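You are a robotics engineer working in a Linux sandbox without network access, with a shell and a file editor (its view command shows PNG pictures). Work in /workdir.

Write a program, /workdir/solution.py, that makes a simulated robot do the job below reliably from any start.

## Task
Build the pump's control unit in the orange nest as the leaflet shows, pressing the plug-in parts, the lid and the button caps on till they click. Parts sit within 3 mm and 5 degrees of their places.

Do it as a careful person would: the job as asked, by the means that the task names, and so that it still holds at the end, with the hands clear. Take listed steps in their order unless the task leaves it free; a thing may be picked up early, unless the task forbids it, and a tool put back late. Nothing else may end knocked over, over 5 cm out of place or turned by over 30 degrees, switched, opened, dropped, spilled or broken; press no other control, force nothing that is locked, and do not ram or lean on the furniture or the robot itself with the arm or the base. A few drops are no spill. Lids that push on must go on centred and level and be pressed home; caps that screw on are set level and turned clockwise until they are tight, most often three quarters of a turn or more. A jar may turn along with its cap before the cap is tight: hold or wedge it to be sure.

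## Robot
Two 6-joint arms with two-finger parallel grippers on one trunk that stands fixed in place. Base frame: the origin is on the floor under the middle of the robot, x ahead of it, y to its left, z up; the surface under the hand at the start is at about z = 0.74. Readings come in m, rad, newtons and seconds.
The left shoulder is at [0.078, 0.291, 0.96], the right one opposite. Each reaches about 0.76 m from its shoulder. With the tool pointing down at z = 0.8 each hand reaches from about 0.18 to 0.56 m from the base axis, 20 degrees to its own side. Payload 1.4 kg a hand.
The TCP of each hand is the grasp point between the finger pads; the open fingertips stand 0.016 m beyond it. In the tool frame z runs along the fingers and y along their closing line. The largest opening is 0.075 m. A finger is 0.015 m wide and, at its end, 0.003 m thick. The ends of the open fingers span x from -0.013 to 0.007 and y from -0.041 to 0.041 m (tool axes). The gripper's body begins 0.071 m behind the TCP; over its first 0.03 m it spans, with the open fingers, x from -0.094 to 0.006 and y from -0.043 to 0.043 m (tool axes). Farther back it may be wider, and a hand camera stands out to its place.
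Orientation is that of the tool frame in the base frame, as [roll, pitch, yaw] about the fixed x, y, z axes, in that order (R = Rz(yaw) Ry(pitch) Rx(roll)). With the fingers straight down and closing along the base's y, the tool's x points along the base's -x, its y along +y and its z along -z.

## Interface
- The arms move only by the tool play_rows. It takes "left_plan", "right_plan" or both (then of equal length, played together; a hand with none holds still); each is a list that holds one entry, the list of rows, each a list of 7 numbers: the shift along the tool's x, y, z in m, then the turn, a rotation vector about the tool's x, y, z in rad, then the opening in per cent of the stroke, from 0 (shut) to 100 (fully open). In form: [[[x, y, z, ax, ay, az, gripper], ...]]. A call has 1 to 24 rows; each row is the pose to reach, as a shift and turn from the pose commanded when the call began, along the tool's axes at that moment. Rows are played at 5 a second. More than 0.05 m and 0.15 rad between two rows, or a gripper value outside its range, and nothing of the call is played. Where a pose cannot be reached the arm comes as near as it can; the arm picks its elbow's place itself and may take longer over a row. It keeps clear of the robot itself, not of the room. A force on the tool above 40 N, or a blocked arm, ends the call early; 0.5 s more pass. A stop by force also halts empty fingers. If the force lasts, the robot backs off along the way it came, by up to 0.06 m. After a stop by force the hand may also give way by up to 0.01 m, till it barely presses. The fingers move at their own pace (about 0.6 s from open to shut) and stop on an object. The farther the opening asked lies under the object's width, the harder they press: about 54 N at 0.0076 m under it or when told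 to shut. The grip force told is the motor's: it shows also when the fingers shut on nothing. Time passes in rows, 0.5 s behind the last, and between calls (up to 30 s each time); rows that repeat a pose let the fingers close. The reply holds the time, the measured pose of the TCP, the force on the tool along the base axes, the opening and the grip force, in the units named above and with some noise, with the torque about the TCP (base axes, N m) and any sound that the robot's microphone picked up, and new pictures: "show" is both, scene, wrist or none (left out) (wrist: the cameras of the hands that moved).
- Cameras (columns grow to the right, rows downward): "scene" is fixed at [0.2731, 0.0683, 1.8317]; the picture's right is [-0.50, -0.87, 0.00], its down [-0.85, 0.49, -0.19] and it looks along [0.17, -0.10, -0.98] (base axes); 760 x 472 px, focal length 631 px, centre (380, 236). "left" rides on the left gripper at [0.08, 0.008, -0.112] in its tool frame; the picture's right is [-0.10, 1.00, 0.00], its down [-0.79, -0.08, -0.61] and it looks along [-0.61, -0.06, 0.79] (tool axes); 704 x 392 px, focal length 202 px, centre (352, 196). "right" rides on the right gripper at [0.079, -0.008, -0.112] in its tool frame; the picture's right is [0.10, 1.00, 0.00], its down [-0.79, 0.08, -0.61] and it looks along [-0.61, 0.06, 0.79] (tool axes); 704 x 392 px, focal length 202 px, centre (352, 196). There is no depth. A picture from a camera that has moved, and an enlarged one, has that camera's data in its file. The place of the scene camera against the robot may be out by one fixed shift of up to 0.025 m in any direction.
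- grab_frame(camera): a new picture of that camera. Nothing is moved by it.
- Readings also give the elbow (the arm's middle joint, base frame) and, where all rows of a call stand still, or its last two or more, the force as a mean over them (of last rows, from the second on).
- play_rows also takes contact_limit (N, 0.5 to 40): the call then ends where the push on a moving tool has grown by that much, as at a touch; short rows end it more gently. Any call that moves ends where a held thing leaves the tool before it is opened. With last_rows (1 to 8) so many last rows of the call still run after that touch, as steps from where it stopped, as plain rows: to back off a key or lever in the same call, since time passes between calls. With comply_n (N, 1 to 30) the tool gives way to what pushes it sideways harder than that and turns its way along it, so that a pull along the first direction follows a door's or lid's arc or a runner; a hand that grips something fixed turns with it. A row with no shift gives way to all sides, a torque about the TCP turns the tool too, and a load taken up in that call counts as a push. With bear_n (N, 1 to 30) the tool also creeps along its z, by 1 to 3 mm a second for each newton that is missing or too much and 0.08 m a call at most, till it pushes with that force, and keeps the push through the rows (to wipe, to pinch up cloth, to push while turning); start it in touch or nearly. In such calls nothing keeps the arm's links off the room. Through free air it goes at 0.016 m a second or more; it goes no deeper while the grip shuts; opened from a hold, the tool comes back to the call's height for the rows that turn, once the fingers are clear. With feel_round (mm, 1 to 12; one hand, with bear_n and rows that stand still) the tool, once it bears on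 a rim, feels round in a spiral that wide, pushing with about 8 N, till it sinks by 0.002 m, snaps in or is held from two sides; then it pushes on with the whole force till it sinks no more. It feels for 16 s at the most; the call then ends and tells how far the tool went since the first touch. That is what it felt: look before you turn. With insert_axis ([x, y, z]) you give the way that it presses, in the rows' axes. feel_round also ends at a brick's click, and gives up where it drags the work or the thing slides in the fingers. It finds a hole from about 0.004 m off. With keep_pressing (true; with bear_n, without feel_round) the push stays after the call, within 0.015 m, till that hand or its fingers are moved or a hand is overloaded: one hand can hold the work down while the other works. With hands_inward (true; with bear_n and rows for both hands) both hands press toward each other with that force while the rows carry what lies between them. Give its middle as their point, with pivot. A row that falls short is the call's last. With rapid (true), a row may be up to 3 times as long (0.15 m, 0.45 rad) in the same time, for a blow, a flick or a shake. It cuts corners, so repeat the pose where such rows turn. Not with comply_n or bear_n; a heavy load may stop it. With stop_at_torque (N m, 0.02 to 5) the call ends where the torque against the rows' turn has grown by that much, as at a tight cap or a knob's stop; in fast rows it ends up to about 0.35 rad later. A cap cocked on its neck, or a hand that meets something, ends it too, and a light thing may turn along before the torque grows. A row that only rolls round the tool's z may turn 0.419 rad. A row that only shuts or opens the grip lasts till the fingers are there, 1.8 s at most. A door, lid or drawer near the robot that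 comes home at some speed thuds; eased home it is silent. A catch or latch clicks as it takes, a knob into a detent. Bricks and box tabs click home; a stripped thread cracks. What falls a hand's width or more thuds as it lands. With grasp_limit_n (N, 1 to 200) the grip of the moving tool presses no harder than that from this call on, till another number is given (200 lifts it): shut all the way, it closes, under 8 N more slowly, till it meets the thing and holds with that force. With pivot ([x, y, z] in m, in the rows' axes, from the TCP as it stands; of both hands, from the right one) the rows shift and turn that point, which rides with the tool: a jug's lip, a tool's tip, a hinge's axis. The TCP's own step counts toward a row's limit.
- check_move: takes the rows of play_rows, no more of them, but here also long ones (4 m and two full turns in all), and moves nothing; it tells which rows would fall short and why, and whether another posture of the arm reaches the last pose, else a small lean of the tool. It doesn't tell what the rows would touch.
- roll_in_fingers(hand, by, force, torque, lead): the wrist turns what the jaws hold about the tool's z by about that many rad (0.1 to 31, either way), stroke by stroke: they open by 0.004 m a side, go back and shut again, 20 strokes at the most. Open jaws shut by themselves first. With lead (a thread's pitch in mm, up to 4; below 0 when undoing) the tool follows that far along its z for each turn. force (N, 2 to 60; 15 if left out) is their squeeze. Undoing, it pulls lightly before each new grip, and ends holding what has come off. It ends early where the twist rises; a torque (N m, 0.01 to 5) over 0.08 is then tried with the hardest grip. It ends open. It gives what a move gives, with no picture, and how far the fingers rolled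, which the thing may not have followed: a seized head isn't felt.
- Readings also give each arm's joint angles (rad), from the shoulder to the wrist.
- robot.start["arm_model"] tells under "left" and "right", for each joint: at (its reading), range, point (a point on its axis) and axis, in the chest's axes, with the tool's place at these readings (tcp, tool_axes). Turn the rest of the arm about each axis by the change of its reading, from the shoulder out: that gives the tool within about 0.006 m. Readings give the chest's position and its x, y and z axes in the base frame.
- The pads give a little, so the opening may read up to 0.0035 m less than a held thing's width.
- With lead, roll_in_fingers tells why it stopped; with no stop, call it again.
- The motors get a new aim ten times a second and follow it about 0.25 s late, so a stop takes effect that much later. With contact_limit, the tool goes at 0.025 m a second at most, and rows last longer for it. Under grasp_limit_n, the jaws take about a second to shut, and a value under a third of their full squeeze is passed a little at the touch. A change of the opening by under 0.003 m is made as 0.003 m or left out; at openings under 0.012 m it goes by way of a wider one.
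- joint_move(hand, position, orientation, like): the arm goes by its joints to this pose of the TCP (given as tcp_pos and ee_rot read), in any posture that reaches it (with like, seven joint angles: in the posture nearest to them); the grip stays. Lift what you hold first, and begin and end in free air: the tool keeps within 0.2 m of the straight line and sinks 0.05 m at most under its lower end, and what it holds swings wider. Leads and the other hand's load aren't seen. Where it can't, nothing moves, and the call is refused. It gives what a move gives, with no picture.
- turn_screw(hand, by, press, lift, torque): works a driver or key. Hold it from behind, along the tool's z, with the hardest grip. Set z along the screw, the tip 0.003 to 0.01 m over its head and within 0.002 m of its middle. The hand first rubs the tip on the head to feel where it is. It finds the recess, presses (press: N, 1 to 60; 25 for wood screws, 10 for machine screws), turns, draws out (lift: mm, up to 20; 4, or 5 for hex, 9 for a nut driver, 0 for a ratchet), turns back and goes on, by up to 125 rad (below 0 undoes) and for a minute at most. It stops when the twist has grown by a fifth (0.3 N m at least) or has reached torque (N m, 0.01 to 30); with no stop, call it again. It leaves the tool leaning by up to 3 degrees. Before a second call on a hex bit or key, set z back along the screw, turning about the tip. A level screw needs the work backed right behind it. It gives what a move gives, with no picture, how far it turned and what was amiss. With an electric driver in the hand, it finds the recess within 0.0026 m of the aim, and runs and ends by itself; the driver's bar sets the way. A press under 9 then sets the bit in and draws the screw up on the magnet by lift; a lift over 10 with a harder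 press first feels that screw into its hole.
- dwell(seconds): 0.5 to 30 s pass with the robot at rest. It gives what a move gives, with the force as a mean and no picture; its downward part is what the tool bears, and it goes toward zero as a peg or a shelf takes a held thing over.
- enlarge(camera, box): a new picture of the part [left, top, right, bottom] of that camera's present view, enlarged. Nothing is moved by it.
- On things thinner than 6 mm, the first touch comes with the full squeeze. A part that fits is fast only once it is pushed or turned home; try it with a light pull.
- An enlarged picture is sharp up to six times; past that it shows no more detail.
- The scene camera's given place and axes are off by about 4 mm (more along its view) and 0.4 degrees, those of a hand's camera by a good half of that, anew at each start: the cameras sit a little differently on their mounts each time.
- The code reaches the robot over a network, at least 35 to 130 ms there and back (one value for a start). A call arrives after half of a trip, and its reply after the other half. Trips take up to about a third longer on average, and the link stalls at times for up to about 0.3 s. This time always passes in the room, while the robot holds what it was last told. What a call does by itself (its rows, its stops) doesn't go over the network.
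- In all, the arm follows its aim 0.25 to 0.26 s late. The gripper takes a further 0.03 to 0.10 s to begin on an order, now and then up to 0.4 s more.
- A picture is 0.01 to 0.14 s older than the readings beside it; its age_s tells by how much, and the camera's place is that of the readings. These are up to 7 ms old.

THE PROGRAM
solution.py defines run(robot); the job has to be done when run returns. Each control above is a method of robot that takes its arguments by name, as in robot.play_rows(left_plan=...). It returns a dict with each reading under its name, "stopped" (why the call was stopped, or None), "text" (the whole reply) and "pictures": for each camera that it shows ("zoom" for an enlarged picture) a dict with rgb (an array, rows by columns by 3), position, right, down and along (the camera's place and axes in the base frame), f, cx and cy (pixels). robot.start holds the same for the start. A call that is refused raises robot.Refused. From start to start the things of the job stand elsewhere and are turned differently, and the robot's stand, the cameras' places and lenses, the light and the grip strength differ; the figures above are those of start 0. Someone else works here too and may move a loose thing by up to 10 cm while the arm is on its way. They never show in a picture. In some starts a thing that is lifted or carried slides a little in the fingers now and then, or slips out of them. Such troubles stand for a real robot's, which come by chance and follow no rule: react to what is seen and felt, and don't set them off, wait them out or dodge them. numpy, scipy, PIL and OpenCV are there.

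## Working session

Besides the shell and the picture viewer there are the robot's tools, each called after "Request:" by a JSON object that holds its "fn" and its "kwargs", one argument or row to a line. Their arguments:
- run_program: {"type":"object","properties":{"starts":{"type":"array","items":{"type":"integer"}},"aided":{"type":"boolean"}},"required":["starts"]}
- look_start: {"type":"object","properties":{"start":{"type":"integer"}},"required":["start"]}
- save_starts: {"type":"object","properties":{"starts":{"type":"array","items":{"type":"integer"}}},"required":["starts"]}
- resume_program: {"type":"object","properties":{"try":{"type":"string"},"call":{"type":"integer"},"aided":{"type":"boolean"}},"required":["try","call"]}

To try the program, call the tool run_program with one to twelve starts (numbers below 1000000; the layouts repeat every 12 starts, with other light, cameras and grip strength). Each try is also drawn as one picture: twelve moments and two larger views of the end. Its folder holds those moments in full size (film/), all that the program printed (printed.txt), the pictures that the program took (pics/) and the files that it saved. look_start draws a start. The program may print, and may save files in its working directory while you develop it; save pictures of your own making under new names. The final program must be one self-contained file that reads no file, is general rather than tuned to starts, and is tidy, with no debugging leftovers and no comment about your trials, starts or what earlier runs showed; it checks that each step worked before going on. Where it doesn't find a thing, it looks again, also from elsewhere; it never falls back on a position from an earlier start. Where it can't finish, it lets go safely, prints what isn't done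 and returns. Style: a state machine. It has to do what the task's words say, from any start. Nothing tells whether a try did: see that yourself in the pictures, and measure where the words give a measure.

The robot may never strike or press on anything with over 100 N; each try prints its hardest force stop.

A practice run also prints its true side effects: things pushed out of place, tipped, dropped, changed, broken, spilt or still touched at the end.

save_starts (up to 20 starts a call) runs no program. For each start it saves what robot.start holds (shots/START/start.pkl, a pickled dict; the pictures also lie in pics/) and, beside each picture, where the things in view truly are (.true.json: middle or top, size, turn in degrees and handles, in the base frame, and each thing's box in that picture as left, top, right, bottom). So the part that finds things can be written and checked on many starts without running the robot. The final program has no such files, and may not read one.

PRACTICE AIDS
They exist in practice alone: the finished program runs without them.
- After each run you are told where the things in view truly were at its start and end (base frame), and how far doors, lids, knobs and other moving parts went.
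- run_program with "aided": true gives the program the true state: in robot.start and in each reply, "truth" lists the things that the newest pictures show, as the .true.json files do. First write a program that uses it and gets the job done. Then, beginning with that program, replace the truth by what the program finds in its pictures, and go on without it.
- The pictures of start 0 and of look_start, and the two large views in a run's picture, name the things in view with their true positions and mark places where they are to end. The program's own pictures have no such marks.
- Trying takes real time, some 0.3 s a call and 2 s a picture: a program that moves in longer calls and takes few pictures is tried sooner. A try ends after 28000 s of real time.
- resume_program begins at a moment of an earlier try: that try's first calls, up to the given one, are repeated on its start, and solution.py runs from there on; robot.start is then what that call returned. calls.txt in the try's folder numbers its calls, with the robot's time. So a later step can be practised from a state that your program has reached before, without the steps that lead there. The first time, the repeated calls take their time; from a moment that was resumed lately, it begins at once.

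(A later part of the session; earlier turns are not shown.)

```bash
cd /workdir; cat src/2_solid.py src/3_parts.py
```

```text
# ---------------------------------------------------------------- solids

# How faces look when they point up and when they point sideways.
LOOKS = {
    'bench': ((150, 125, 88), (150, 125, 88)),
    'hidden': ((50, 50, 50), (50, 50, 50)),
    'finger': ((50, 48, 44), (50, 48, 44)),
    'black': ((80, 80, 80), (28, 27, 24)),
    'white': ((240, 240, 225), (165, 155, 130)),
    'metal': ((190, 190, 190), (110, 90, 65)),
    'mirror': ((190, 190, 190), (110, 90, 65)),
    'orange': ((245, 130, 55), (165, 75, 25)),
    'green': ((30, 130, 65), (15, 55, 25)),
    'yellow': ((220, 180, 30), (150, 115, 15)),
    'red': ((210, 40, 35), (130, 25, 15)),
    'brown': ((130, 75, 50), (65, 35, 18)),
    'navy': ((30, 55, 150), (22, 32, 85)),
    'blue': ((85, 175, 210), (45, 105, 120)),
}
COLOURS = list(LOOKS)
TOPS, SIDES = np.array(list(LOOKS.values()), float).transpose(1, 0, 2)


class Solid:
    """A convex piece of a part, bounded by planes, less an optional convex hole."""

    def __init__(self, colour, corners, normals, offsets, hole, bevel):
        self.colour, self.hole, self.bevel = colour, hole, bevel * MM
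        scale = np.linalg.norm(normals, axis=1)
        self.normals, self.offsets = normals / scale[:, None], offsets / scale
        self.corners, self.lo, self.hi = corners, corners.min(0), corners.max(0)

    def span(self, origin, rays):
        """Where rays enter and leave, and the normals facing them there."""
        rate = rays @ self.normals.T
        rate = np.where(np.abs(rate) < 1e-9, 1e-9, rate)
        t = (self.offsets - self.normals @ origin) / rate
        enter, leave = np.where(rate < 0, t, -np.inf), np.where(rate > 0, t, np.inf)
        return enter.max(1), leave.min(1), self.normals[enter.argmax(1)], -self.normals[leave.argmin(1)]


class Block(Solid):
    """A box given in mm. With flare its sides lean out by that much towards the top
    (one number, or four for -x, +x, -y, +y)."""

    def __init__(self, colour, x, y, z, hole=None, bevel=0.0, flare=0.0):
        a, b, c, d = np.ones(4) * flare
        height = z[1] - z[0]
        corners = np.array([(x[i] + k * (-a, b)[i], y[j] + k * (-c, d)[j], z[k])
                            for k in (0, 1) for i, j in ((0, 0), (1, 0), (1, 1), (0, 1))]) * MM
        normals = np.array([(0, 0, -1), (0, 0, 1), (0, -height, -c), (height, 0, -b), (0, height, -d), (-height, 0, -a)],
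                           float)
        super().__init__(colour, corners, normals, (normals * corners[[0, 4, 0, 1, 2, 3]]).sum(1), hole, bevel)

    def outline(self, eye, step):
        """Points on the edges, with their directions."""
        points, tangents = [], []
        for k in range(4):
            after = (k + 1) % 4
            for i, j, faces in ((k, after, [0, k + 2]), (k + 4, after + 4, [1, k + 2]),
                                (after, after + 4, [k + 2, after + 2])):
                start, run = self.corners[i], self.corners[j] - self.corners[i]
                count = int(math.sqrt(run @ run) / step + 0.5)
                if self.bevel:
                    a, b = self.normals[faces] @ (eye - start)
                    m = unit(np.abs([b, a]) if a * b < 0 else np.ones(2))
                    start = start + self.bevel * (m - 1) @ self.normals[faces]
                points.append(start + np.outer((np.arange(count) + 0.5) / max(count, 1), run))
                tangents.append(np.tile(unit(run), (count, 1)))
        return points, tangents


class Drum(Solid):
    """A cylinder along z, given in mm. With flare its radius grows by that much towards the top."""

    def __init__(self, colour, centre, radius, z, hole=None, bevel=0.0, flare=0.0):
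        self.centre, self.radii = np.array(centre, float) * MM, np.array([radius, radius + flare]) * MM
        angle = np.arange(20) * math.pi / 10
        out = np.c_[np.cos(angle), np.sin(angle)]
        corners = np.concatenate([np.c_[self.centre + r * out, np.full(20, h * MM)] for r, h in zip(self.radii, z)])
        normals = np.r_[[(0, 0, -1), (0, 0, 1)], np.c_[out, np.full(20, -flare / (z[1] - z[0]))]]
        offsets = (normals * corners[np.r_[0, 20, 0:20]]).sum(1) - np.r_[0, 0, np.full(20, 0.006 * radius * MM)]
        super().__init__(colour, corners, normals, offsets, hole, bevel)

    def outline(self, eye, step):
        """Points on the rims and on the two contour lines, with their directions."""
        points, tangents = [], []
        o = eye[:2] - self.centre
        for radius, z, up in zip(self.radii, (self.lo[2], self.hi[2]), (-1, 1)):
            count = max(8, int(2 * math.pi * radius / step))
            angle = 2 * math.pi * (np.arange(count) + 0.5) / count
            out = np.c_[np.cos(angle), np.sin(angle)]
            a, b = out @ o - radius, np.full(count, up * (eye[2] - z))
            inset = self.bevel * (unit(np.where((a * b < 0)[:, None], np.abs(np.c_[b, a]), 1.0)) - 1)
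            points.append(np.c_[self.centre + out * (radius + inset[:, :1]), z + up * inset[:, 1]])
            tangents.append(np.c_[-out[:, 1], out[:, 0], np.zeros(count)])
        height = self.hi[2] - self.lo[2]
        count = int(height / step + 0.5)
        if np.hypot(*o) > radius == self.radii[0] and count:
            z = self.lo[2] + height * (np.arange(count) + 0.5) / count
            for side in (-1, 1):
                angle = math.atan2(o[1], o[0]) + side * math.acos(radius / np.hypot(*o))
                xy = self.centre + radius * np.array([math.cos(angle), math.sin(angle)])
                points.append(np.c_[np.tile(xy, (count, 1)), z])
                tangents.append(np.tile([0, 0, 1.0], (count, 1)))
        return points, tangents


def cast(bodies, eye, rays):
    """First hits of rays on bodies (pairs of solids and pose): range, normal and colour."""
    reach = np.full(len(rays), np.inf)
    normal = np.zeros((len(rays), 3))
    colour = np.full(len(rays), COLOURS.index('bench'))
    for solids, T in bodies:
        R = T[:3, :3]
        origin, local = (eye - T[:3, 3]) @ R, rays @ R
        for solid in solids:
            middle = (solid.lo + solid.hi) / 2 - origin
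            aside = middle @ middle - (local @ middle) ** 2
            near = np.flatnonzero(aside < ((solid.hi - solid.lo) ** 2).sum() / 4)
            if not len(near):
                continue
            t0, t1, n, _ = solid.span(origin, local[near])
            if solid.hole:
                h0, h1, _, m = solid.hole.span(origin, local[near])
                inside = (h0 <= t0 + 1e-7) & (t0 < h1)
                t0, n = np.where(inside, h1, t0), np.where(inside[:, None], m, n)
            hit = (t0 < t1 - 1e-7) & (t0 > 0) & (t0 < reach[near])
            near = near[hit]
            reach[near], normal[near], colour[near] = t0[hit], n[hit] @ R.T, COLOURS.index(solid.colour)
    return reach, normal, colour


def corners_of(solids):
    return np.concatenate([solid.corners for solid in solids])


def frame(colour, centre, inner, z, wall, chamfer=(0, 0)):
    """A rim round a rectangular (two half widths) or round (one radius) opening with a lead-in."""
    def piece(grow, z, **more):
        if len(inner) == 1:
            return Drum(colour, centre, inner[0] + grow, z, **more)
        return Block(colour, *[(c - r - grow, c + r + grow) for c, r in zip(centre, inner)], z, **more)

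    low, high = (z[0], z[1] - chamfer[1]), (z[1] - chamfer[1], z[1])
    lead_in = [piece(wall, high, hole=piece(0, high, flare=chamfer[0]))] if chamfer[1] else []
    return [piece(wall, low, hole=piece(0, low))] + lead_in


def pin(colour, centre, radius, z, chamfer):
    neck = z[1] - chamfer[1]
    return [Drum(colour, centre, radius, (z[0], neck)), Drum(colour, centre, radius, (neck, z[1]), flare=-chamfer[0])]


# ---------------------------------------------------------------- the parts (mm)

ROUND = 24
ON_ANY_FACE = (('x', 90), ('y', 90), ('x', 180))
ON_SIDE_OR_TOP = (('y', 90), ('x', 180))


class Kind:
    """A sort of part. Its origin is the middle of its underside.

    turns:  how many turns about z look alike
    rests:  the turns from upright in which it can also lie
    holds:  pairs of faces to pinch: closing axis, middle, size along x, y, z
    levels: heights over the origin that the fingers may have to stay above
    marks:  patterned patches that tell top from bottom: middle and two half sides
    entry:  how far it goes down from the first touch to its seat
    play:   how far off it may come down and still be led in
    clicks: whether it is pressed home
    """

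    def __init__(self, colour, solids, turns=1, rests=(), holds=(), levels=(), marks=(), entry=0.0, play=1.2, clicks=True):
        self.colour, self.solids, self.clicks = colour, solids, clicks
        self.holds, self.levels = holds, np.array(levels) * MM
        self.marks, self.entry, self.play = np.array(marks) * MM, entry * MM, play
        self.corners = corners_of(solids)
        self.lo, self.hi = self.corners.min(0), self.corners.max(0)
        self.middle = np.r_[0, 0, (self.lo[2] + self.hi[2]) / 2]
        self.radius = np.linalg.norm(self.corners - self.middle, axis=1).max()
        self.large, self.round = self.radius > 0.05, turns == ROUND
        self.turns = np.array([pose(rot('z', 2 * math.pi * k / turns)) for k in range(turns)])
        self.rests = []
        for axis, angle in (('x', 0), *rests):
            R = rot(axis, angle * DEG)
            self.rests.append(pose(R, np.r_[-(R @ self.middle)[:2], -(self.corners @ R[2]).min()]))

    def placed(self, rest, point, yaw):
        """Its pose when it rests over a point."""
        return pose(rot('z', yaw), point) @ rest

    def headings(self, rest, step):
        """The yaws that look different in this rest."""
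        period = 2 * math.pi / (len(self.turns) if abs(rest[2, 2]) > 0.9 else 1)
        return np.arange(0, period - 1e-6, period if self.round and abs(rest[2, 2]) > 0.9 else step)


def plug(colour, size, marks):
    x, y, z = size
    return Kind(colour, [Block(colour, (-x / 2, x / 2), (-y / 2, y / 2), (0, z), bevel=0.58)], 2, ON_ANY_FACE,
                [(axis, (0, 0, z / 2), size) for axis in range(3)], (9.5, z - 8), marks, 7)


def button_cap(colour):
    return Kind(colour, pin(colour, (0, 0), 8, (0, 11.8), (1.2, 1.3)), ROUND, ON_SIDE_OR_TOP,
                [(1, (0, 0, 6), (5, 16, 12)), (2, (0, 0, 6), (12, 12, 12))], (2.5, 4),
                [((0, 0, 0), (0, 4.5, 0), (4.5, 0, 0))], 8)


def case_solids():
    solids = [Block('black', (-68, 68), (-52, 52), (0, 3.4)),
              *frame('black', (0, 0), (65, 49), (3.4, 19.3), 3, (1.2, 1.3)),
              *frame('white', (-52, 0), (7.3, 30.3), (3.4, 12.5), 2.2, (1.0, 1.15)),
              *pin('white', (54, 36), 3.55, (8.2, 17.5), (1.5, 1.7)),
              *pin('white', (-33, -36), 2.55, (8.2, 17.5), (1.5, 1.7))]
    return solids + [Drum('black', at, 6.4, (3.4, 8.2)) for at in ((54, 36), (54, -36), (-33, 36), (-33, -36), (10.5, 0))]


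def board_solids():
    solids = [Block('green', (-51.5, 51.5), (-45, 45), (0, 1.8)),
              Block('yellow', (-11.6, 10.6), (-18.1, 2.1), (1.8, 25.7), bevel=1),
              Block('black', (-12.9, 11.9), (-12, -4), (1.8, 27), bevel=0.6),
              *frame('white', (33.5, -27), (10.25,), (1.8, 8.7), 2.75, (0.8, 0.2))]
    for at, inner in (((-24.5, -34), (11.2, 6.7)), ((35.5, 12), (12.2, 6.2)), ((-12.5, 28), (16.2, 6.2))):
        solids += frame('white', at, inner, (1.8, 8.85), 2.2, (0.8, 0.2))
    return solids


def lid_solids():
    solids = [Block('blue', (-68, 68), (-52, 52), (6, 35)),
              Block('blue', (-64.6, 64.6), (-48.6, 48.6), (0, 6)),
              *frame('blue', (-2, 28), (21.9, 12.95), (35, 45.9), 2.1),
              Block('hidden', (-23.9, 19.9), (15.05, 40.95), (35, 44)),
              Block('black', (-61.8, 61.8), (-46.8, 2.8), (35, 35.2)),
              Block('hidden', (26, 50), (52, 71), (9, 33))]
    return solids + [piece for x in (-45, -15, 15, 45) for piece in pin('white', (x, -20), 3.55, (35, 43), (0.9, 1.3))]


def sink_solids():
    fins = [Block('mirror', (-7, 7), (y - 0.95, y + 0.95), (0, 32)) for y in np.linspace(-29.05, 29.05, 11)]
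    return [Block('mirror', (-2, 2), (-30, 30), (0, 32))] + fins


NEST = Kind('orange', [Block('metal', (-97, 97), (-77, 77), (-8.4, 0), bevel=0.5),
                       *frame('orange', (0, 0), (68.6, 52.6), (0, 9.9), 8, (2, 2.1))], 2)
CASE = Kind('black', case_solids(), levels=(11.5, 13), entry=10, play=2.6, clicks=False,
            holds=[(0, (66.5, 0, 12), (3, 30, 14.6)), (0, (-66.5, 0, 12), (3, 30, 14.6)),
                   (1, (8, 50.5, 12), (30, 3, 14.6)), (1, (8, -50.5, 12), (30, 3, 14.6))])
FIN_PITCH = 5.81 * MM
SINK = Kind('mirror', sink_solids(), 2, (('y', 90),), levels=(19, 23), entry=9.1, clicks=False,
            holds=[(0, (0, 0, 16), (14, 30, 32)), (1, (0, 0, 16), (14, 60, 32))])
BOARD = Kind('green', board_solids(), levels=(11.5, 15), entry=9.3, play=1.9, clicks=False,
             holds=[(0, (-0.5, -8, 14), (24.8, 8, 25)), (1, (-0.5, -8, 14), (22, 20.2, 23))])
CAPACITOR = Kind('navy', [Drum('navy', (0, 0), 9.2, (0, 0.9), flare=0.8), *pin('navy', (0, 0), 10, (0.9, 29.9), (1, 1)),
                          Drum('mirror', (0, 0), 7.9, (29.9, 30))], ROUND, ON_SIDE_OR_TOP,
                 [(1, (0, 0, 15), (5, 20, 28)), (2, (0, 0, 15), (14, 14, 30))], (12, 20),
                 [((0, 0, 30), (4.5, 0, 0), (0, 4.5, 0))], 7)
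RELAY = plug('orange', (22, 13, 24), [((0, -6.5, 16.5), (8, 0, 0), (0, 0, 4)), ((0, 6.5, 16.5), (0, 0, 4), (8, 0, 0))])
FUSE = plug('brown', (24, 12, 19), [((0, 0, 19), (9.5, 0, 0), (0, 4, 0))])
DISPLAY = Kind('black', [Block('black', (-16, 16), (-5.9, 5.9), (0, 23), bevel=0.5),
                         Block('white', (-20, 20), (-10.95, 10.95), (23, 33.75), bevel=0.5),
                         Block('black', (-19.85, 19.85), (-10.85, 10.85), (33.75, 33.85))],
               2, (('x', 77.5), ('y', 80), ('x', 180)), levels=(16, 22), entry=7,
               holds=[(0, (0, 0, 28.4), (40, 22, 10.8)), (1, (0, 0, 28.4), (24, 22, 10.8))])
LID = Kind('blue', lid_solids(), levels=(37,), entry=6, play=1.6,
           holds=[(0, (-2, 25, 40.5), (48, 24, 11)), (1, (0, 28, 40.5), (30, 30, 11))])
RED_CAP, YELLOW_CAP, WHITE_CAP = map(button_cap, ('red', 'yellow', 'white'))

# The leaflet's steps: name, kind, what it goes on, and where. x runs to the robot's right, y away from it.
LEAFLET = (
    ('case', CASE, 'nest', (0, 0, 0)),
    ('heat sink', SINK, 'case', (-52, 0, 3.4)),
    ('board', BOARD, 'case', (10.5, 0, 8.2)),
    ('capacitor', CAPACITOR, 'board', (33.5, -27, 1.8)),
    ('relay', RELAY, 'board', (-24.5, -34, 1.8)),
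    ('fuse carrier', FUSE, 'board', (35.5, 12, 1.8)),
    ('display', DISPLAY, 'board', (-12.5, 28, 1.8)),
    ('lid', LID, 'case', (0, 0, 13.3)),
    ('red cap', RED_CAP, 'lid', (-45, -20, 35.2)),
    ('yellow cap', YELLOW_CAP, 'lid', (-15, -20, 35.2)),
    ('first white cap', WHITE_CAP, 'lid', (15, -20, 35.2)),
    ('second white cap', WHITE_CAP, 'lid', (45, -20, 35.2)),
)
```

```bash
cd /workdir; cat src/4_vision.py src/6_plan.py
```

```text
# ---------------------------------------------------------------- pictures

BENCH_COLOUR = np.array(LOOKS['bench'][0], np.float32)

# Hue, its tolerance (degrees) and the least saturation of the coloured parts.
HUES = {'orange': (22, 9, 0.45), 'green': (138, 35, 0.3), 'yellow': (51, 8, 0.68), 'red': (358, 10, 0.35),
        'brown': (13, 12, 0.24), 'navy': (228, 16, 0.4), 'blue': (194, 16, 0.3)}


class Picture:
    """A picture with its camera's pose."""

    def __init__(self, rgb, T, f, cx, cy):
        self.rgb, self.T, self.f = rgb, T, f
        self.centre = np.array([cx, cy], float)
        self.size = np.array(rgb.shape[1::-1])
        self.eye = T[:3, 3]

    def project(self, points):
        p = (points - self.eye) @ self.T[:3, :3]
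        return self.centre + self.f * p[..., :2] / np.maximum(p[..., 2:], 1e-3)

    def rays(self, uv):
        flat = (np.atleast_2d(uv) - self.centre) / self.f
        return unit(np.c_[flat, np.ones(len(flat))] @ self.T[:3, :3].T)

    def contains(self, uv, margin=2):
        return ((uv > margin) & (uv < self.size - margin)).all(-1)

    def grain(self, points):
        """Metres to a pixel at these points."""
        return np.maximum((points - self.eye) @ self.T[:3, 2], 0.02) / self.f

    def sample(self, uv):
        return cv2.remap(self.rgb, (uv - 0.5).astype(np.float32), None, cv2.INTER_LINEAR,
                         borderMode=cv2.BORDER_REPLICATE)

    def reduced(self, by):
        if by <= 1:
            return self
        w, h = self.size // by
        rgb = cv2.resize(self.rgb[:h * by, :w * by], (w, h), interpolation=cv2.INTER_AREA)
        return Picture(rgb, self.T, self.f / by, *(self.centre / by))

    def covered(self, bodies):
        """The pixels that these bodies fill, with a margin."""
        mask = np.zeros(self.rgb.shape[:2], np.uint8)
        for solids, T in bodies:
            for solid in solids:
                corners = apply(T, solid.corners)
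                if self.grain(corners).min() > 0.02 / self.f:
                    cv2.fillConvexPoly(mask, cv2.convexHull(self.project(corners).astype(np.int32)), 1)
        return cv2.dilate(mask, np.ones((7, 7), np.uint8))


def tone(rgb):
    return np.log(rgb + 15.0)


def shade(colour, normal):
    """The colour that a face is expected to have."""
    up = np.where(normal.any(1), np.clip(normal[:, 2], 0, 1), 1)[:, None]
    return TOPS[colour] * up + SIDES[colour] * (1 - up)


def likeness(rgb, colour):
    """How much each pixel looks like a colour, from 0 to 1."""
    hue, saturation, value = cv2.split(cv2.cvtColor(rgb, cv2.COLOR_RGB2HSV))
    if colour == 'black':
        return np.maximum(ramp(saturation, 0.28, 0.18) * ramp(value, 150, 115), ramp(value, 60, 42))
    if colour == 'white':
        return ramp(saturation, 0.25, 0.15) * ramp(value, 130, 175)
    if colour == 'mirror':
        return np.maximum(ramp(saturation, 0.33, 0.22), ramp(value, 100, 70))
    middle, tolerance, least = HUES[colour]
    like = ramp(np.abs((hue - middle + 180) % 360 - 180), tolerance + 4, tolerance - 2)
    like *= ramp(saturation, least - 0.07, least + 0.07)
    if colour in ('orange', 'brown'):
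        like *= ramp(value + 200 * saturation, *((260, 300) if colour == 'orange' else (310, 270)))
    return like


def stripes(rgb):
    """How finely striped a picture is at each pixel, from 0 to 1."""
    grey, patch = tone(rgb[..., 1]), np.ones((5, 5), np.uint8)
    depth = cv2.morphologyEx(grey, cv2.MORPH_CLOSE, patch) - cv2.morphologyEx(grey, cv2.MORPH_OPEN, patch)
    return ramp(cv2.medianBlur(depth, 5), 0.08, 0.3)


def spot(kind, picture, grid, valid):
    """Blobs of a part's colour and size over a grid of bench points: (strength, point), strongest first."""
    cell = np.linalg.norm(grid[0, 1] - grid[0, 0])
    grid = grid + UP * (kind.hi[2] - kind.lo[2]) * (0.7 if kind is SINK else 0.5)
    like = (stripes(picture.rgb) if kind is SINK else likeness(picture.rgb, kind.colour)) * valid
    like = cv2.remap(like.astype(np.float32), (picture.project(grid) - 0.5).astype(np.float32), None, cv2.INTER_LINEAR)
    size = kind.radius / cell
    blob = cv2.GaussianBlur(like, (0, 0), 0.5 * size)
    far = int(1.8 * size)
    ring = np.zeros((2 * far + 1,) * 2, np.uint8)
    for angle in np.arange(24) * math.pi / 12:
        ring[far + round(far * math.sin(angle)), far + round(far * math.cos(angle))] = 1
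    strength = blob - 0.9 * cv2.dilate(blob, ring)
    peaks = (blob == cv2.dilate(blob, np.ones((far, far), np.uint8))) & (strength > 0.03)
    return sorted(zip(strength[peaks], grid[peaks]), key=lambda lead: -lead[0])


# ---------------------------------------------------------------- fitting solids to pictures

class Edges:
    """The edges that a picture should show of a group of bodies at pose T, and the change of colour across each."""

    def __init__(self, group, T, picture, others, step):
        points, tangents = [], []
        for solids, place in group:
            eye = apply(inv(T @ place), picture.eye)
            lines = [piece.outline(eye, step) for solid in solids for piece in (solid, solid.hole) if piece]
            points.append(apply(place, np.concatenate([p for line in lines for p in line[0]])))
            tangents.append(np.concatenate([t for line in lines for t in line[1]]) @ place[:3, :3].T)
        points, tangents = np.concatenate(points), np.concatenate(tangents)
        bevel = max(solid.bevel for solids, _ in group for solid in solids)
        bodies = [(solids, T @ place) for solids, place in group] + others
        world = apply(T, points)
        keep = np.flatnonzero(picture.contains(picture.project(world)))
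        sight = world[keep] - picture.eye
        clear = cast(bodies, picture.eye, unit(sight))[0] > np.linalg.norm(sight, axis=1) - 0.6 * MM - 3 * bevel
        keep, sight = keep[clear], sight[clear]
        along = tangents[keep] @ T[:3, :3].T
        across = np.cross(unit(sight), along)
        steep = np.linalg.norm(across, axis=1) > 0.25
        across = unit(across) * (0.3 * MM + 0.5 * bevel)
        (_, normal_a, a), (_, normal_b, b) = (cast(bodies, picture.eye, unit(sight + s * across)) for s in (-1, 1))
        change = tone(shade(b, normal_b)) - tone(shade(a, normal_a))
        hidden = (a == COLOURS.index('hidden')) | (b == COLOURS.index('hidden'))
        good = steep & ~hidden & (np.linalg.norm(change, axis=1) > 0.2)
        self.picture, self.points, self.change = picture, points[keep[good]], change[good]
        self.mirrored = ((a == COLOURS.index('mirror')) | (b == COLOURS.index('mirror')))[good]
        world = world[keep[good]]
        self.uv = picture.project(world)
        run = unit(picture.project(world + along[good] * 1e-4) - self.uv)
        self.normal = np.c_[-run[:, 1], run[:, 0]]
        towards = picture.project(world + across[good]) - self.uv
        self.normal *= np.sign((self.normal * towards).sum(1))[:, None]

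    def find(self, reach):
        """Keeps the best few steps in colour within `reach` pixels across each edge."""
        offsets = np.arange(-reach - 3, reach + 4)
        line = self.uv[:, None] + offsets[None, :, None] * self.normal[:, None]
        run = (self.normal[:, ::-1] * [1, -1])[:, None]
        profile = sum(self.picture.sample(line + k * run) for k in (-1.2, 0, 1.2)) / 3
        slope = np.linalg.norm(profile[:, 3:-1] - profile[:, 1:-3], axis=2)
        before, here, after = slope[:, :-2], slope[:, 1:-1], slope[:, 2:]
        change = tone(profile[:, 5:-1]) - tone(profile[:, 1:-5])
        size, wanted = np.linalg.norm(change, axis=2), np.linalg.norm(self.change, axis=1)[:, None]
        agree = np.maximum((unit(change) * unit(self.change)[:, None]).sum(2), 0.75 * self.mirrored[:, None])
        strength = np.clip((size - 0.06) / (0.05 + 0.35 * wanted), 0, 1) * (0.08 + 0.92 * agree ** 2)
        strength *= (here > before) & (here >= after)
        place = offsets[3:-3] + 0.5 * (before - after) / np.minimum(before + after - 2 * here, -1e-6)
        best = np.argsort(-strength, axis=1)[:, :4]
        self.places = np.take_along_axis(place, best, 1)
        self.strengths = np.take_along_axis(strength, best, 1)

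    def misfit(self, T, spread):
        """Distances in pixels to the likeliest steps, their weights, and their rates with T's twist."""
        picture = self.picture
        p = (apply(T, self.points) - picture.eye) @ picture.T[:3, :3]
        uv = picture.centre + picture.f * p[:, :2] / p[:, 2:]
        gaps = self.places - ((uv - self.uv) * self.normal).sum(1)[:, None]
        weights = self.strengths / (1 + (gaps / spread) ** 2) ** 2
        pick = np.arange(len(p)), weights.argmax(1)
        pull = np.c_[self.normal, -(self.normal * p[:, :2]).sum(1) / p[:, 2]] * picture.f / p[:, 2:]
        pull = pull @ picture.T[:3, :3].T @ T[:3, :3]
        return gaps[pick], weights[pick], np.c_[pull, np.cross(self.points, pull)]


def alone(kind):
    return [(kind.solids, np.eye(4))]


def measure(group):
    """The middle of a group of bodies, and its diagonal."""
    corners = np.concatenate([apply(place, corners_of(solids)) for solids, place in group])
    return (corners.min(0) + corners.max(0)) / 2, np.linalg.norm(np.ptp(corners, axis=0))


def fit(group, T, picture, others, doubt, reach, axes=np.eye(3)):
    """Pulls a group's edges onto the picture's from up to `reach` metres off.

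    doubt is how far T may be out: three shifts in mm and three turns in degrees, along `axes`.
    Returns the pose and the share of the expected edges that were found."""
    middle, diagonal = measure(group)
    into = axes.T @ T[:3, :3]
    scale = np.block([[into, into @ np.cross(middle, np.eye(3))], [np.zeros((3, 3)), into]])
    scale /= (np.array(doubt) * np.repeat([MM, DEG], 3))[:, None]
    prior, expected = scale.T @ scale, inv(T)
    while True:
        last = reach <= MM
        centre = apply(T, middle)
        view = picture.reduced(int(reach / picture.grain(centre) / 7))
        grain = view.grain(centre)
        edges = Edges(group, T, view, others, diagonal / (70 if last else 40))
        if len(edges.points) < 12:
            return T, 0.0
        edges.find(max(3, int(reach / grain + 1)))
        for part in (0.7, 0.5, 0.35, 0.25, 0.25, 0.25):
            spread = max(part * reach / grain, 1.2)
            gap, found, J = edges.misfit(T, spread)
            weight = found * min(1, 30 / len(found)) / (0.25 * spread) ** 2
            pull = J.T @ (gap * weight) - prior @ to_twist(expected @ T)
            T = T @ from_twist(np.linalg.solve(J.T @ (J * weight[:, None]) + prior, pull))
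        if last:
            return T, edges.misfit(T, max(0.5 * MM / grain, 1.2))[1].mean()
        reach = max(reach / 2.5, MM)


def fit_part(kind, T, picture, others, doubt, reach, axes=np.eye(3)):
    """Like fit, for one part. The heat sink also fits fairly well a fin too far, so its neighbours are tried."""
    setting = picture, others, doubt, reach, axes
    best = fit(alone(kind), T, *setting)
    for way in (1, -1) if kind is SINK and np.linalg.norm(T[:3, 1] @ axes * doubt[:3]) > 2 else ():
        for _ in range(3):
            other = fit(alone(kind), best[0] @ pose(None, (0, way * FIN_PITCH, 0)), *setting)
            if other[1] < best[1] + 0.01:
                break
            best = other
    return best


def search(group, guesses, picture, others, reach):
    """Slides each guessed pose over the picture by up to `reach` metres; returns the poses, best first."""
    middle, diagonal = measure(group)
    centre = apply(guesses[0], middle)
    picture = picture.reduced(int(min(diagonal / 32, 2.5 * MM) / picture.grain(centre) + 0.5))
    radius = int(reach / picture.grain(centre)) + 1
    image = cv2.GaussianBlur(tone(picture.rgb), (0, 0), 0.8)
    slope = np.concatenate([cv2.Sobel(image, cv2.CV_32F, *d) / 8 for d in ((1, 0), (0, 1))], axis=2)
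    slope /= np.sqrt((slope ** 2).sum(2, keepdims=True) + 0.05 ** 2)
    slope = np.pad(slope, ((radius, radius), (radius, radius), (0, 0)))
    width = 2 * radius + 1
    away = np.hypot(*np.mgrid[-radius:radius + 1, -radius:radius + 1]) / radius
    results = []
    for T in guesses:
        edges = Edges(group, T, picture, others, diagonal / 20)
        if len(edges.points) < 8:
            continue
        wanted = (edges.normal[:, :, None] * unit(edges.change)[:, None]).reshape(-1, 6).astype(np.float32)
        score = sum(slope[v:v + width, u:u + width] @ w for (u, v), w in zip(edges.uv.astype(int), wanted))
        score = score / (len(wanted) + 8) - 0.05 * away ** 2
        v, u = np.unravel_index(score.argmax(), score.shape)
        centre = apply(T, middle)
        ray = picture.rays(picture.project(centre) + [u - radius, v - radius])[0]
        reached = (centre[2] - picture.eye[2]) / ray[2] if ray[2] < -0.3 else np.linalg.norm(centre - picture.eye)
        results.append((score[v, u], shifted(T, picture.eye + reached * ray - centre)))
    return [T for _, T in sorted(results, key=lambda result: -result[0])]


def colour_match(kind, T, picture, others):
    """How well the part's faces of its main colour have that colour in the picture."""
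    uv = picture.project(apply(T, kind.corners))
    uv = np.stack(np.meshgrid(*np.linspace(uv.min(0), uv.max(0), 40).T), -1).reshape(-1, 2)
    uv = uv[picture.contains(uv)]
    if not len(uv):
        return 0.0
    rays = picture.rays(uv)
    reach, _, colour = cast([(kind.solids, T)], picture.eye, rays)
    mine = (colour == COLOURS.index(kind.colour)) & (reach < cast(others, picture.eye, rays)[0])
    return likeness(picture.sample(uv[None]), kind.colour)[0][mine].sum() / (mine.sum() + 1)


def marks_seen(kind, T, picture, others):
    """Above 0 where the marks that should face the camera show a pattern, below 0 where they are plain."""
    evidence = 0.0
    a, b = np.meshgrid(*[np.linspace(-1, 1, 40)] * 2)
    for middle, u, v in kind.marks:
        points = apply(T, middle + np.outer(a, u) + np.outer(b, v))
        sight = points - picture.eye
        uv = picture.project(points)
        seen = picture.contains(uv) & (cast(others, picture.eye, unit(sight))[0] > np.linalg.norm(sight, axis=1))
        if seen.mean() > 0.6 and unit(sight.mean(0)) @ T[:3, :3] @ unit(np.cross(u, v)) < -0.3:
            rgb = picture.sample(uv[seen][None])
            low, high = np.percentile(tone(rgb[0]), (3, 97), axis=0)
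            pattern = max(ramp((high - low).max(), 0.15, 0.35), 1 - 3 * likeness(rgb, kind.colour).mean())
            evidence += 2 * pattern - 1
    return evidence


def recognise(kind, point, picture, others, reach, doubt=(20, 20, 3, 1, 1, 20)):
    """Tries every rest and heading of a part near a point on the bench; returns its pose and a score from 0 to 1."""
    step = (7.5 if kind.radius > 0.03 else 15) * DEG
    guesses = [kind.placed(rest, point, yaw) for rest in kind.rests for yaw in kind.headings(rest, step)]
    best = (-1, guesses[0], 0.0)
    for T in search(alone(kind), guesses, picture, others, reach)[:4 if kind.large else 8]:
        T, share = fit_part(kind, T, picture, others, doubt, (7 if kind.large else 2.5) * MM)
        score = share * ramp(colour_match(kind, T, picture, others), 0.1, 0.4)
        best = max(best, (score + 0.08 * marks_seen(kind, T, picture, others), T, score), key=lambda found: found[0])
    return best[1:]


# ---------------------------------------------------------------- planning

PAD = np.array([-0.002, 0, 0.009])
WIDER_TO_PICK, WIDER_TO_RELEASE = 0.015, 0.009
REGRIP_COST = 2.5


def furniture(nest, points):
    """Heights over the bench to keep above: the leaflet and cartons behind the nest, and the robot's stand."""
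    x, y, _ = np.moveaxis(apply(inv(nest), points), -1, 0)
    leaflet = np.clip(2.2 * (y - 0.185), 0, 0.3) * (np.abs(x) < 0.24)
    return np.maximum(leaflet, np.maximum(0.16 * (y > 0.26), 0.02 * (points[..., 0] < 0.19)))


def bench_grid(cell):
    x, y = np.meshgrid(np.arange(0.1, 0.9, cell), np.arange(-0.75, 0.75, cell), indexing='ij')
    return np.stack([x, y, np.full(x.shape, BENCH)], -1)


class Relief:
    """The height of everything on the bench, in cells of a millimetre."""

    GRID = bench_grid(MM)

    def __init__(self, nest, bodies):
        self.exact = (BENCH + furniture(nest, self.GRID)).astype(np.float32)
        for solids, T in bodies:
            corners = apply(T, corners_of(solids))
            (i0, j0), (i1, j1) = self.cell(corners.min(0)), self.cell(corners.max(0))
            cells = self.GRID[i0:i1 + 1, j0:j1 + 1]
            eye = T[:3, 3] + 100 * UP
            rays = unit(cells.reshape(-1, 3) - eye)
            heights = (eye[2] + rays[:, 2] * cast([(solids, T)], eye, rays)[0]).reshape(cells.shape[:2])
            self.exact[i0:i1 + 1, j0:j1 + 1] = np.maximum(self.exact[i0:i1 + 1, j0:j1 + 1], heights)
        self.grown = np.array([cv2.dilate(self.exact, cv2.getStructuringElement(cv2.MORPH_ELLIPSE, (n, n)))
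                               for n in (5, 15)])

    def cell(self, points):
        index = np.rint((points[..., :2] - self.GRID[0, 0, :2]) / MM).astype(int)
        return np.clip(index, 0, np.array(self.exact.shape) - 1)

    def clearance(self, tools, openings):
        """The least spare room under the fingertips, and under the rest of the gripper."""
        far = HULL_MARGINS > 3.5 * MM
        tips, rest = np.empty((2, len(tools)))
        for first in range(0, len(tools), 2000):
            some = slice(first, first + 2000)
            T = tools[some]
            points = HULL @ T[:, :3, :3].transpose(0, 2, 1) + T[:, None, :3, 3]
            points += HULL_SIDES[:, None] * (T[:, :3, 1] * openings[some, None] / 2)[:, None]
            index = self.cell(points)
            gap = points[..., 2] - HULL_MARGINS - self.grown[far.astype(int), index[..., 0], index[..., 1]]
            tips[some], rest[some] = gap[:, ~far].min(1), gap[:, far].min(1)
        return tips, rest

    def free_spots(self, radius):
        """A clear spot on the bench for the left hand, one for both and one for the right."""
        free = cv2.distanceTransform((self.exact < BENCH + MM).astype(np.uint8), cv2.DIST_L2, 5)[::10, ::10] * MM
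        cells, spots = self.GRID[::10, ::10], []
        for wish in ((0.37, 0.3, BENCH), (0.34, 0, BENCH), (0.37, -0.3, BENCH)):
            merit = np.minimum(free - radius, 0.09) - 0.3 * np.linalg.norm(cells - wish, axis=-1) - (free < radius + 0.015)
            spots.append(cells[np.unravel_index(merit.argmax(), merit.shape)])
        return spots


@functools.cache
def grips_for(kind):
    """Ways to hold a part: tool poses in its frame, widths and costs.

    For each direction of the fingers it keeps the firmest pinches that stay clear of two
    floors at once, a floor being the bench in one of the part's rests or one of its levels."""
    pad = np.array([(x, 0, z) for z in np.arange(0, 15.7, 1.5) for x in np.arange(4.75, -7 - 0.85 * (15.7 - z), -1.5)]) * MM
    floors = [(rest @ pose(rot('z', half)))[2] for rest in kind.rests for half in (0, math.pi)]
    floors = np.array(floors + [(0, 0, 1, -level) for level in kind.levels])
    pairs = np.array(list(itertools.combinations_with_replacement(range(len(floors)), 2)))
    tools, widths, costs = [], [], []
    for axis, middle, size in kind.holds:
        middle, size = np.array(middle) * MM, np.array(size) * MM
        closing, a, b = np.roll(np.eye(3), -axis, axis=0)
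        along_a, along_b = (np.linspace(-1, 1, 15) * (size @ e / 2 + 2 * MM) for e in (a, b))
        offsets = (along_a[:, None, None] * a + along_b[:, None] * b).reshape(-1, 3)
        for angle, flip in itertools.product(np.arange(0, 360, 5) * DEG, (1, -1)):
            z = math.cos(angle) * a + math.sin(angle) * b
            R = np.c_[np.cross(flip * closing, z), flip * closing, z]
            touch = offsets[:, None] + (pad - PAD) @ R.T
            inside = (np.abs(touch) <= size / 2).all(2)
            count = np.maximum(inside.sum(1), 1)
            off_centre = np.linalg.norm((touch * inside[..., None]).sum(1), axis=1) / count
            cost = np.where(count >= (15 if kind.round else 22), 35 / count + off_centre / 0.015, np.inf)
            tcp = middle + offsets - R @ PAD
            lowest = (hull(size[axis] + WIDER_TO_PICK) @ R.T @ floors[:, :3].T - HULL_MARGINS[:, None]).min(0)
            clear = (tcp @ floors[:, :3].T + floors[:, 3] + lowest > 0.2 * MM).T
            table = np.where(clear[pairs[:, 0]] & clear[pairs[:, 1]], cost, np.inf)
            for k in set(table.argmin(1)[np.isfinite(table.min(1))]):
                tools.append(pose(R, tcp[k]))
                widths.append(size[axis])
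                costs.append(cost[k])
    return np.array(tools), np.array(widths), np.array(costs)


def effort(arm, tools, openings, relief):
    """How awkward tool poses are for an arm: infinite where it can't reach them or would touch something."""
    cost = strain(arm.joints(tools))
    some = np.flatnonzero(np.isfinite(cost))
    tips, rest = relief.clearance(tools[some], openings[some])
    cost[some] += np.where(np.minimum(tips, rest) >= 0, 1.5 * ramp(rest, 0.012, 0) ** 2, np.inf)
    cost[some] += 1.5 * (room(arm.joints(shifted(tools[some], 0.03 * UP))).min(1) < 0.04)
    return cost + 0.5 * (np.arccos(np.clip(-tools[:, 2, 2], -1, 1)) / (45 * DEG)) ** 2


class Step:
    """One carry: the arm and grip, the part's pose at each end, and whether it ends at the seat."""

    def __init__(self, arm, grip, width, source, target, final):
        self.arm, self.grip, self.width = arm, grip, width
        self.source, self.target, self.final = source, target, final


def plan_step(kind, source, seat, arms, relief, relief_with_part, holding=None):
    """The first carry of the cheapest series that brings a part to its seat, or None.

    holding is a Step whose grip is made already."""
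    grips, widths, firmness = grips_for(kind)
    if holding:
        grips, widths, firmness = np.r_[grips, [holding.grip]], np.r_[widths, holding.width], np.r_[firmness, 0.5]

    def survey(poses, wider, relief, inserting=False):
        """For part poses that rest alike: the costs by pose, arm and grip, and which turn gives them."""
        up = (poses[0] @ kind.turns[:, None] @ grips)[..., 2, :]
        low = up[..., 3] + (up[..., :3] @ HULL[::7].T).min(-1)
        turn, grip = np.nonzero((np.abs(up[..., 1]) < 0.2) & (up[..., 2] < -0.4) & (low > BENCH))
        tools = (poses[:, None] @ kind.turns[turn] @ grips[grip]).reshape(-1, 4, 4)
        openings = np.tile(np.minimum(widths[grip] + wider, WIDEST), len(poses))
        extra = 0.0
        if inserting:
            tilt, sight = np.arccos(np.clip(-tools[:, 2, :3] @ np.array([UP, unit(PAD - CAMERA)]).T, -1, 1)).T
            extra = 7 * (tilt / (45 * DEG)) ** 2 + 1.5 * (sight / (70 * DEG)) ** 2
        costs = np.full((len(poses), len(arms), len(kind.turns), len(grips)), np.inf, np.float32)
        for k, arm in enumerate(arms):
            costs[:, k, turn, grip] = (effort(arm, tools, openings, relief) + extra).reshape(len(poses), -1)
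        return costs.min(2), costs.argmin(2)

    if holding:
        start, start_turn = np.full((1, len(arms), len(grips)), np.inf), np.zeros((1, len(arms), len(grips)), int)
        start[0, arms.index(holding.arm), -1] = 0
    else:
        start, start_turn = survey(source[None], WIDER_TO_PICK, relief_with_part)
    targets, (ends, turns) = seat[None], survey(seat[None], WIDER_TO_RELEASE, relief, True)
    onward = np.zeros(1)
    if (start + ends + firmness).min() > (ends + firmness).min() + REGRIP_COST + 1 or np.isinf(start + ends).all():
        spots = relief.free_spots(kind.radius)
        for rest in kind.rests:
            poses = np.array([kind.placed(rest, spot, yaw) for spot in spots for yaw in kind.headings(rest, 20 * DEG)])
            costs, best = survey(poses, WIDER_TO_PICK, relief)
            targets, ends, turns = np.r_[targets, poses], np.r_[ends, costs], np.r_[turns, best]
        onward = np.r_[0, np.full(len(targets) - 1, np.inf)]
        for _ in range(4):
            carried = (ends + onward[:, None, None]).min(0) + firmness
            if holding:
                carried[:, -1] = np.inf
            onward[1:] = REGRIP_COST + (ends[1:] + carried).min((1, 2))
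    total = start + firmness + ends + onward[:, None, None]
    target, arm, grip = np.unravel_index(total.argmin(), total.shape)
    if np.isinf(total[target, arm, grip]):
        return None
    return Step(arms[arm], grips[grip], widths[grip], source @ kind.turns[start_turn[0, arm, grip]],
                targets[target] @ kind.turns[turns[target, arm, grip]], target == 0)


def rested(kind, T):
    """The pose put exactly on the bench, if it is nearly so."""
    ups = np.array([(rest @ turn)[2, :3] for rest in kind.rests for turn in kind.turns])
    up = T[:3, :3] @ ups[np.argmax(ups @ T[2, :3])]
    level = turned(T, np.cross(up, UP), apply(T, kind.middle))
    height = apply(level, kind.corners)[:, 2].min() - BENCH
    return shifted(level, -height * UP) if up[2] > math.cos(10 * DEG) and height < 6 * MM else T


def viewpoints(arm, point, distance, level, nest):
    """Postures from which the camera sees a point ahead of the fingers: joints, lines of sight and costs."""
    angles = np.array(list(itertools.product(range(-105, 106, 15), range(-40, 41, 10), range(-60, 21, 8))))
    toward = point - shoulder(arm.side)
    R = rot('z', math.atan2(toward[1], toward[0])) @ Rotation.from_euler('zxy', angles, degrees=True).as_matrix() @ DOWN
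    sight = R @ rot('y', -15 * DEG)[:, 2]
    tools = np.tile(np.eye(4), (len(R), 1, 1))
    tools[:, :3, :3], tools[:, :3, 3] = R, point - distance * sight - R @ CAMERA
    q = arm.joints(tools)
    points = hull(WIDEST)[::5] @ R.transpose(0, 2, 1) + tools[:, None, :3, 3]
    floor = level if nest is None else np.maximum(level, BENCH + 0.04 + furniture(nest, points + (0.02, 0, 0)))
    good = np.isfinite(strain(q)) & (points[..., 2] > floor).all(1) & (points[..., 0] > 0.17).all(1) & (sight[:, 2] < -0.55)
    return q[good], sight[good], strain(q[good])
```

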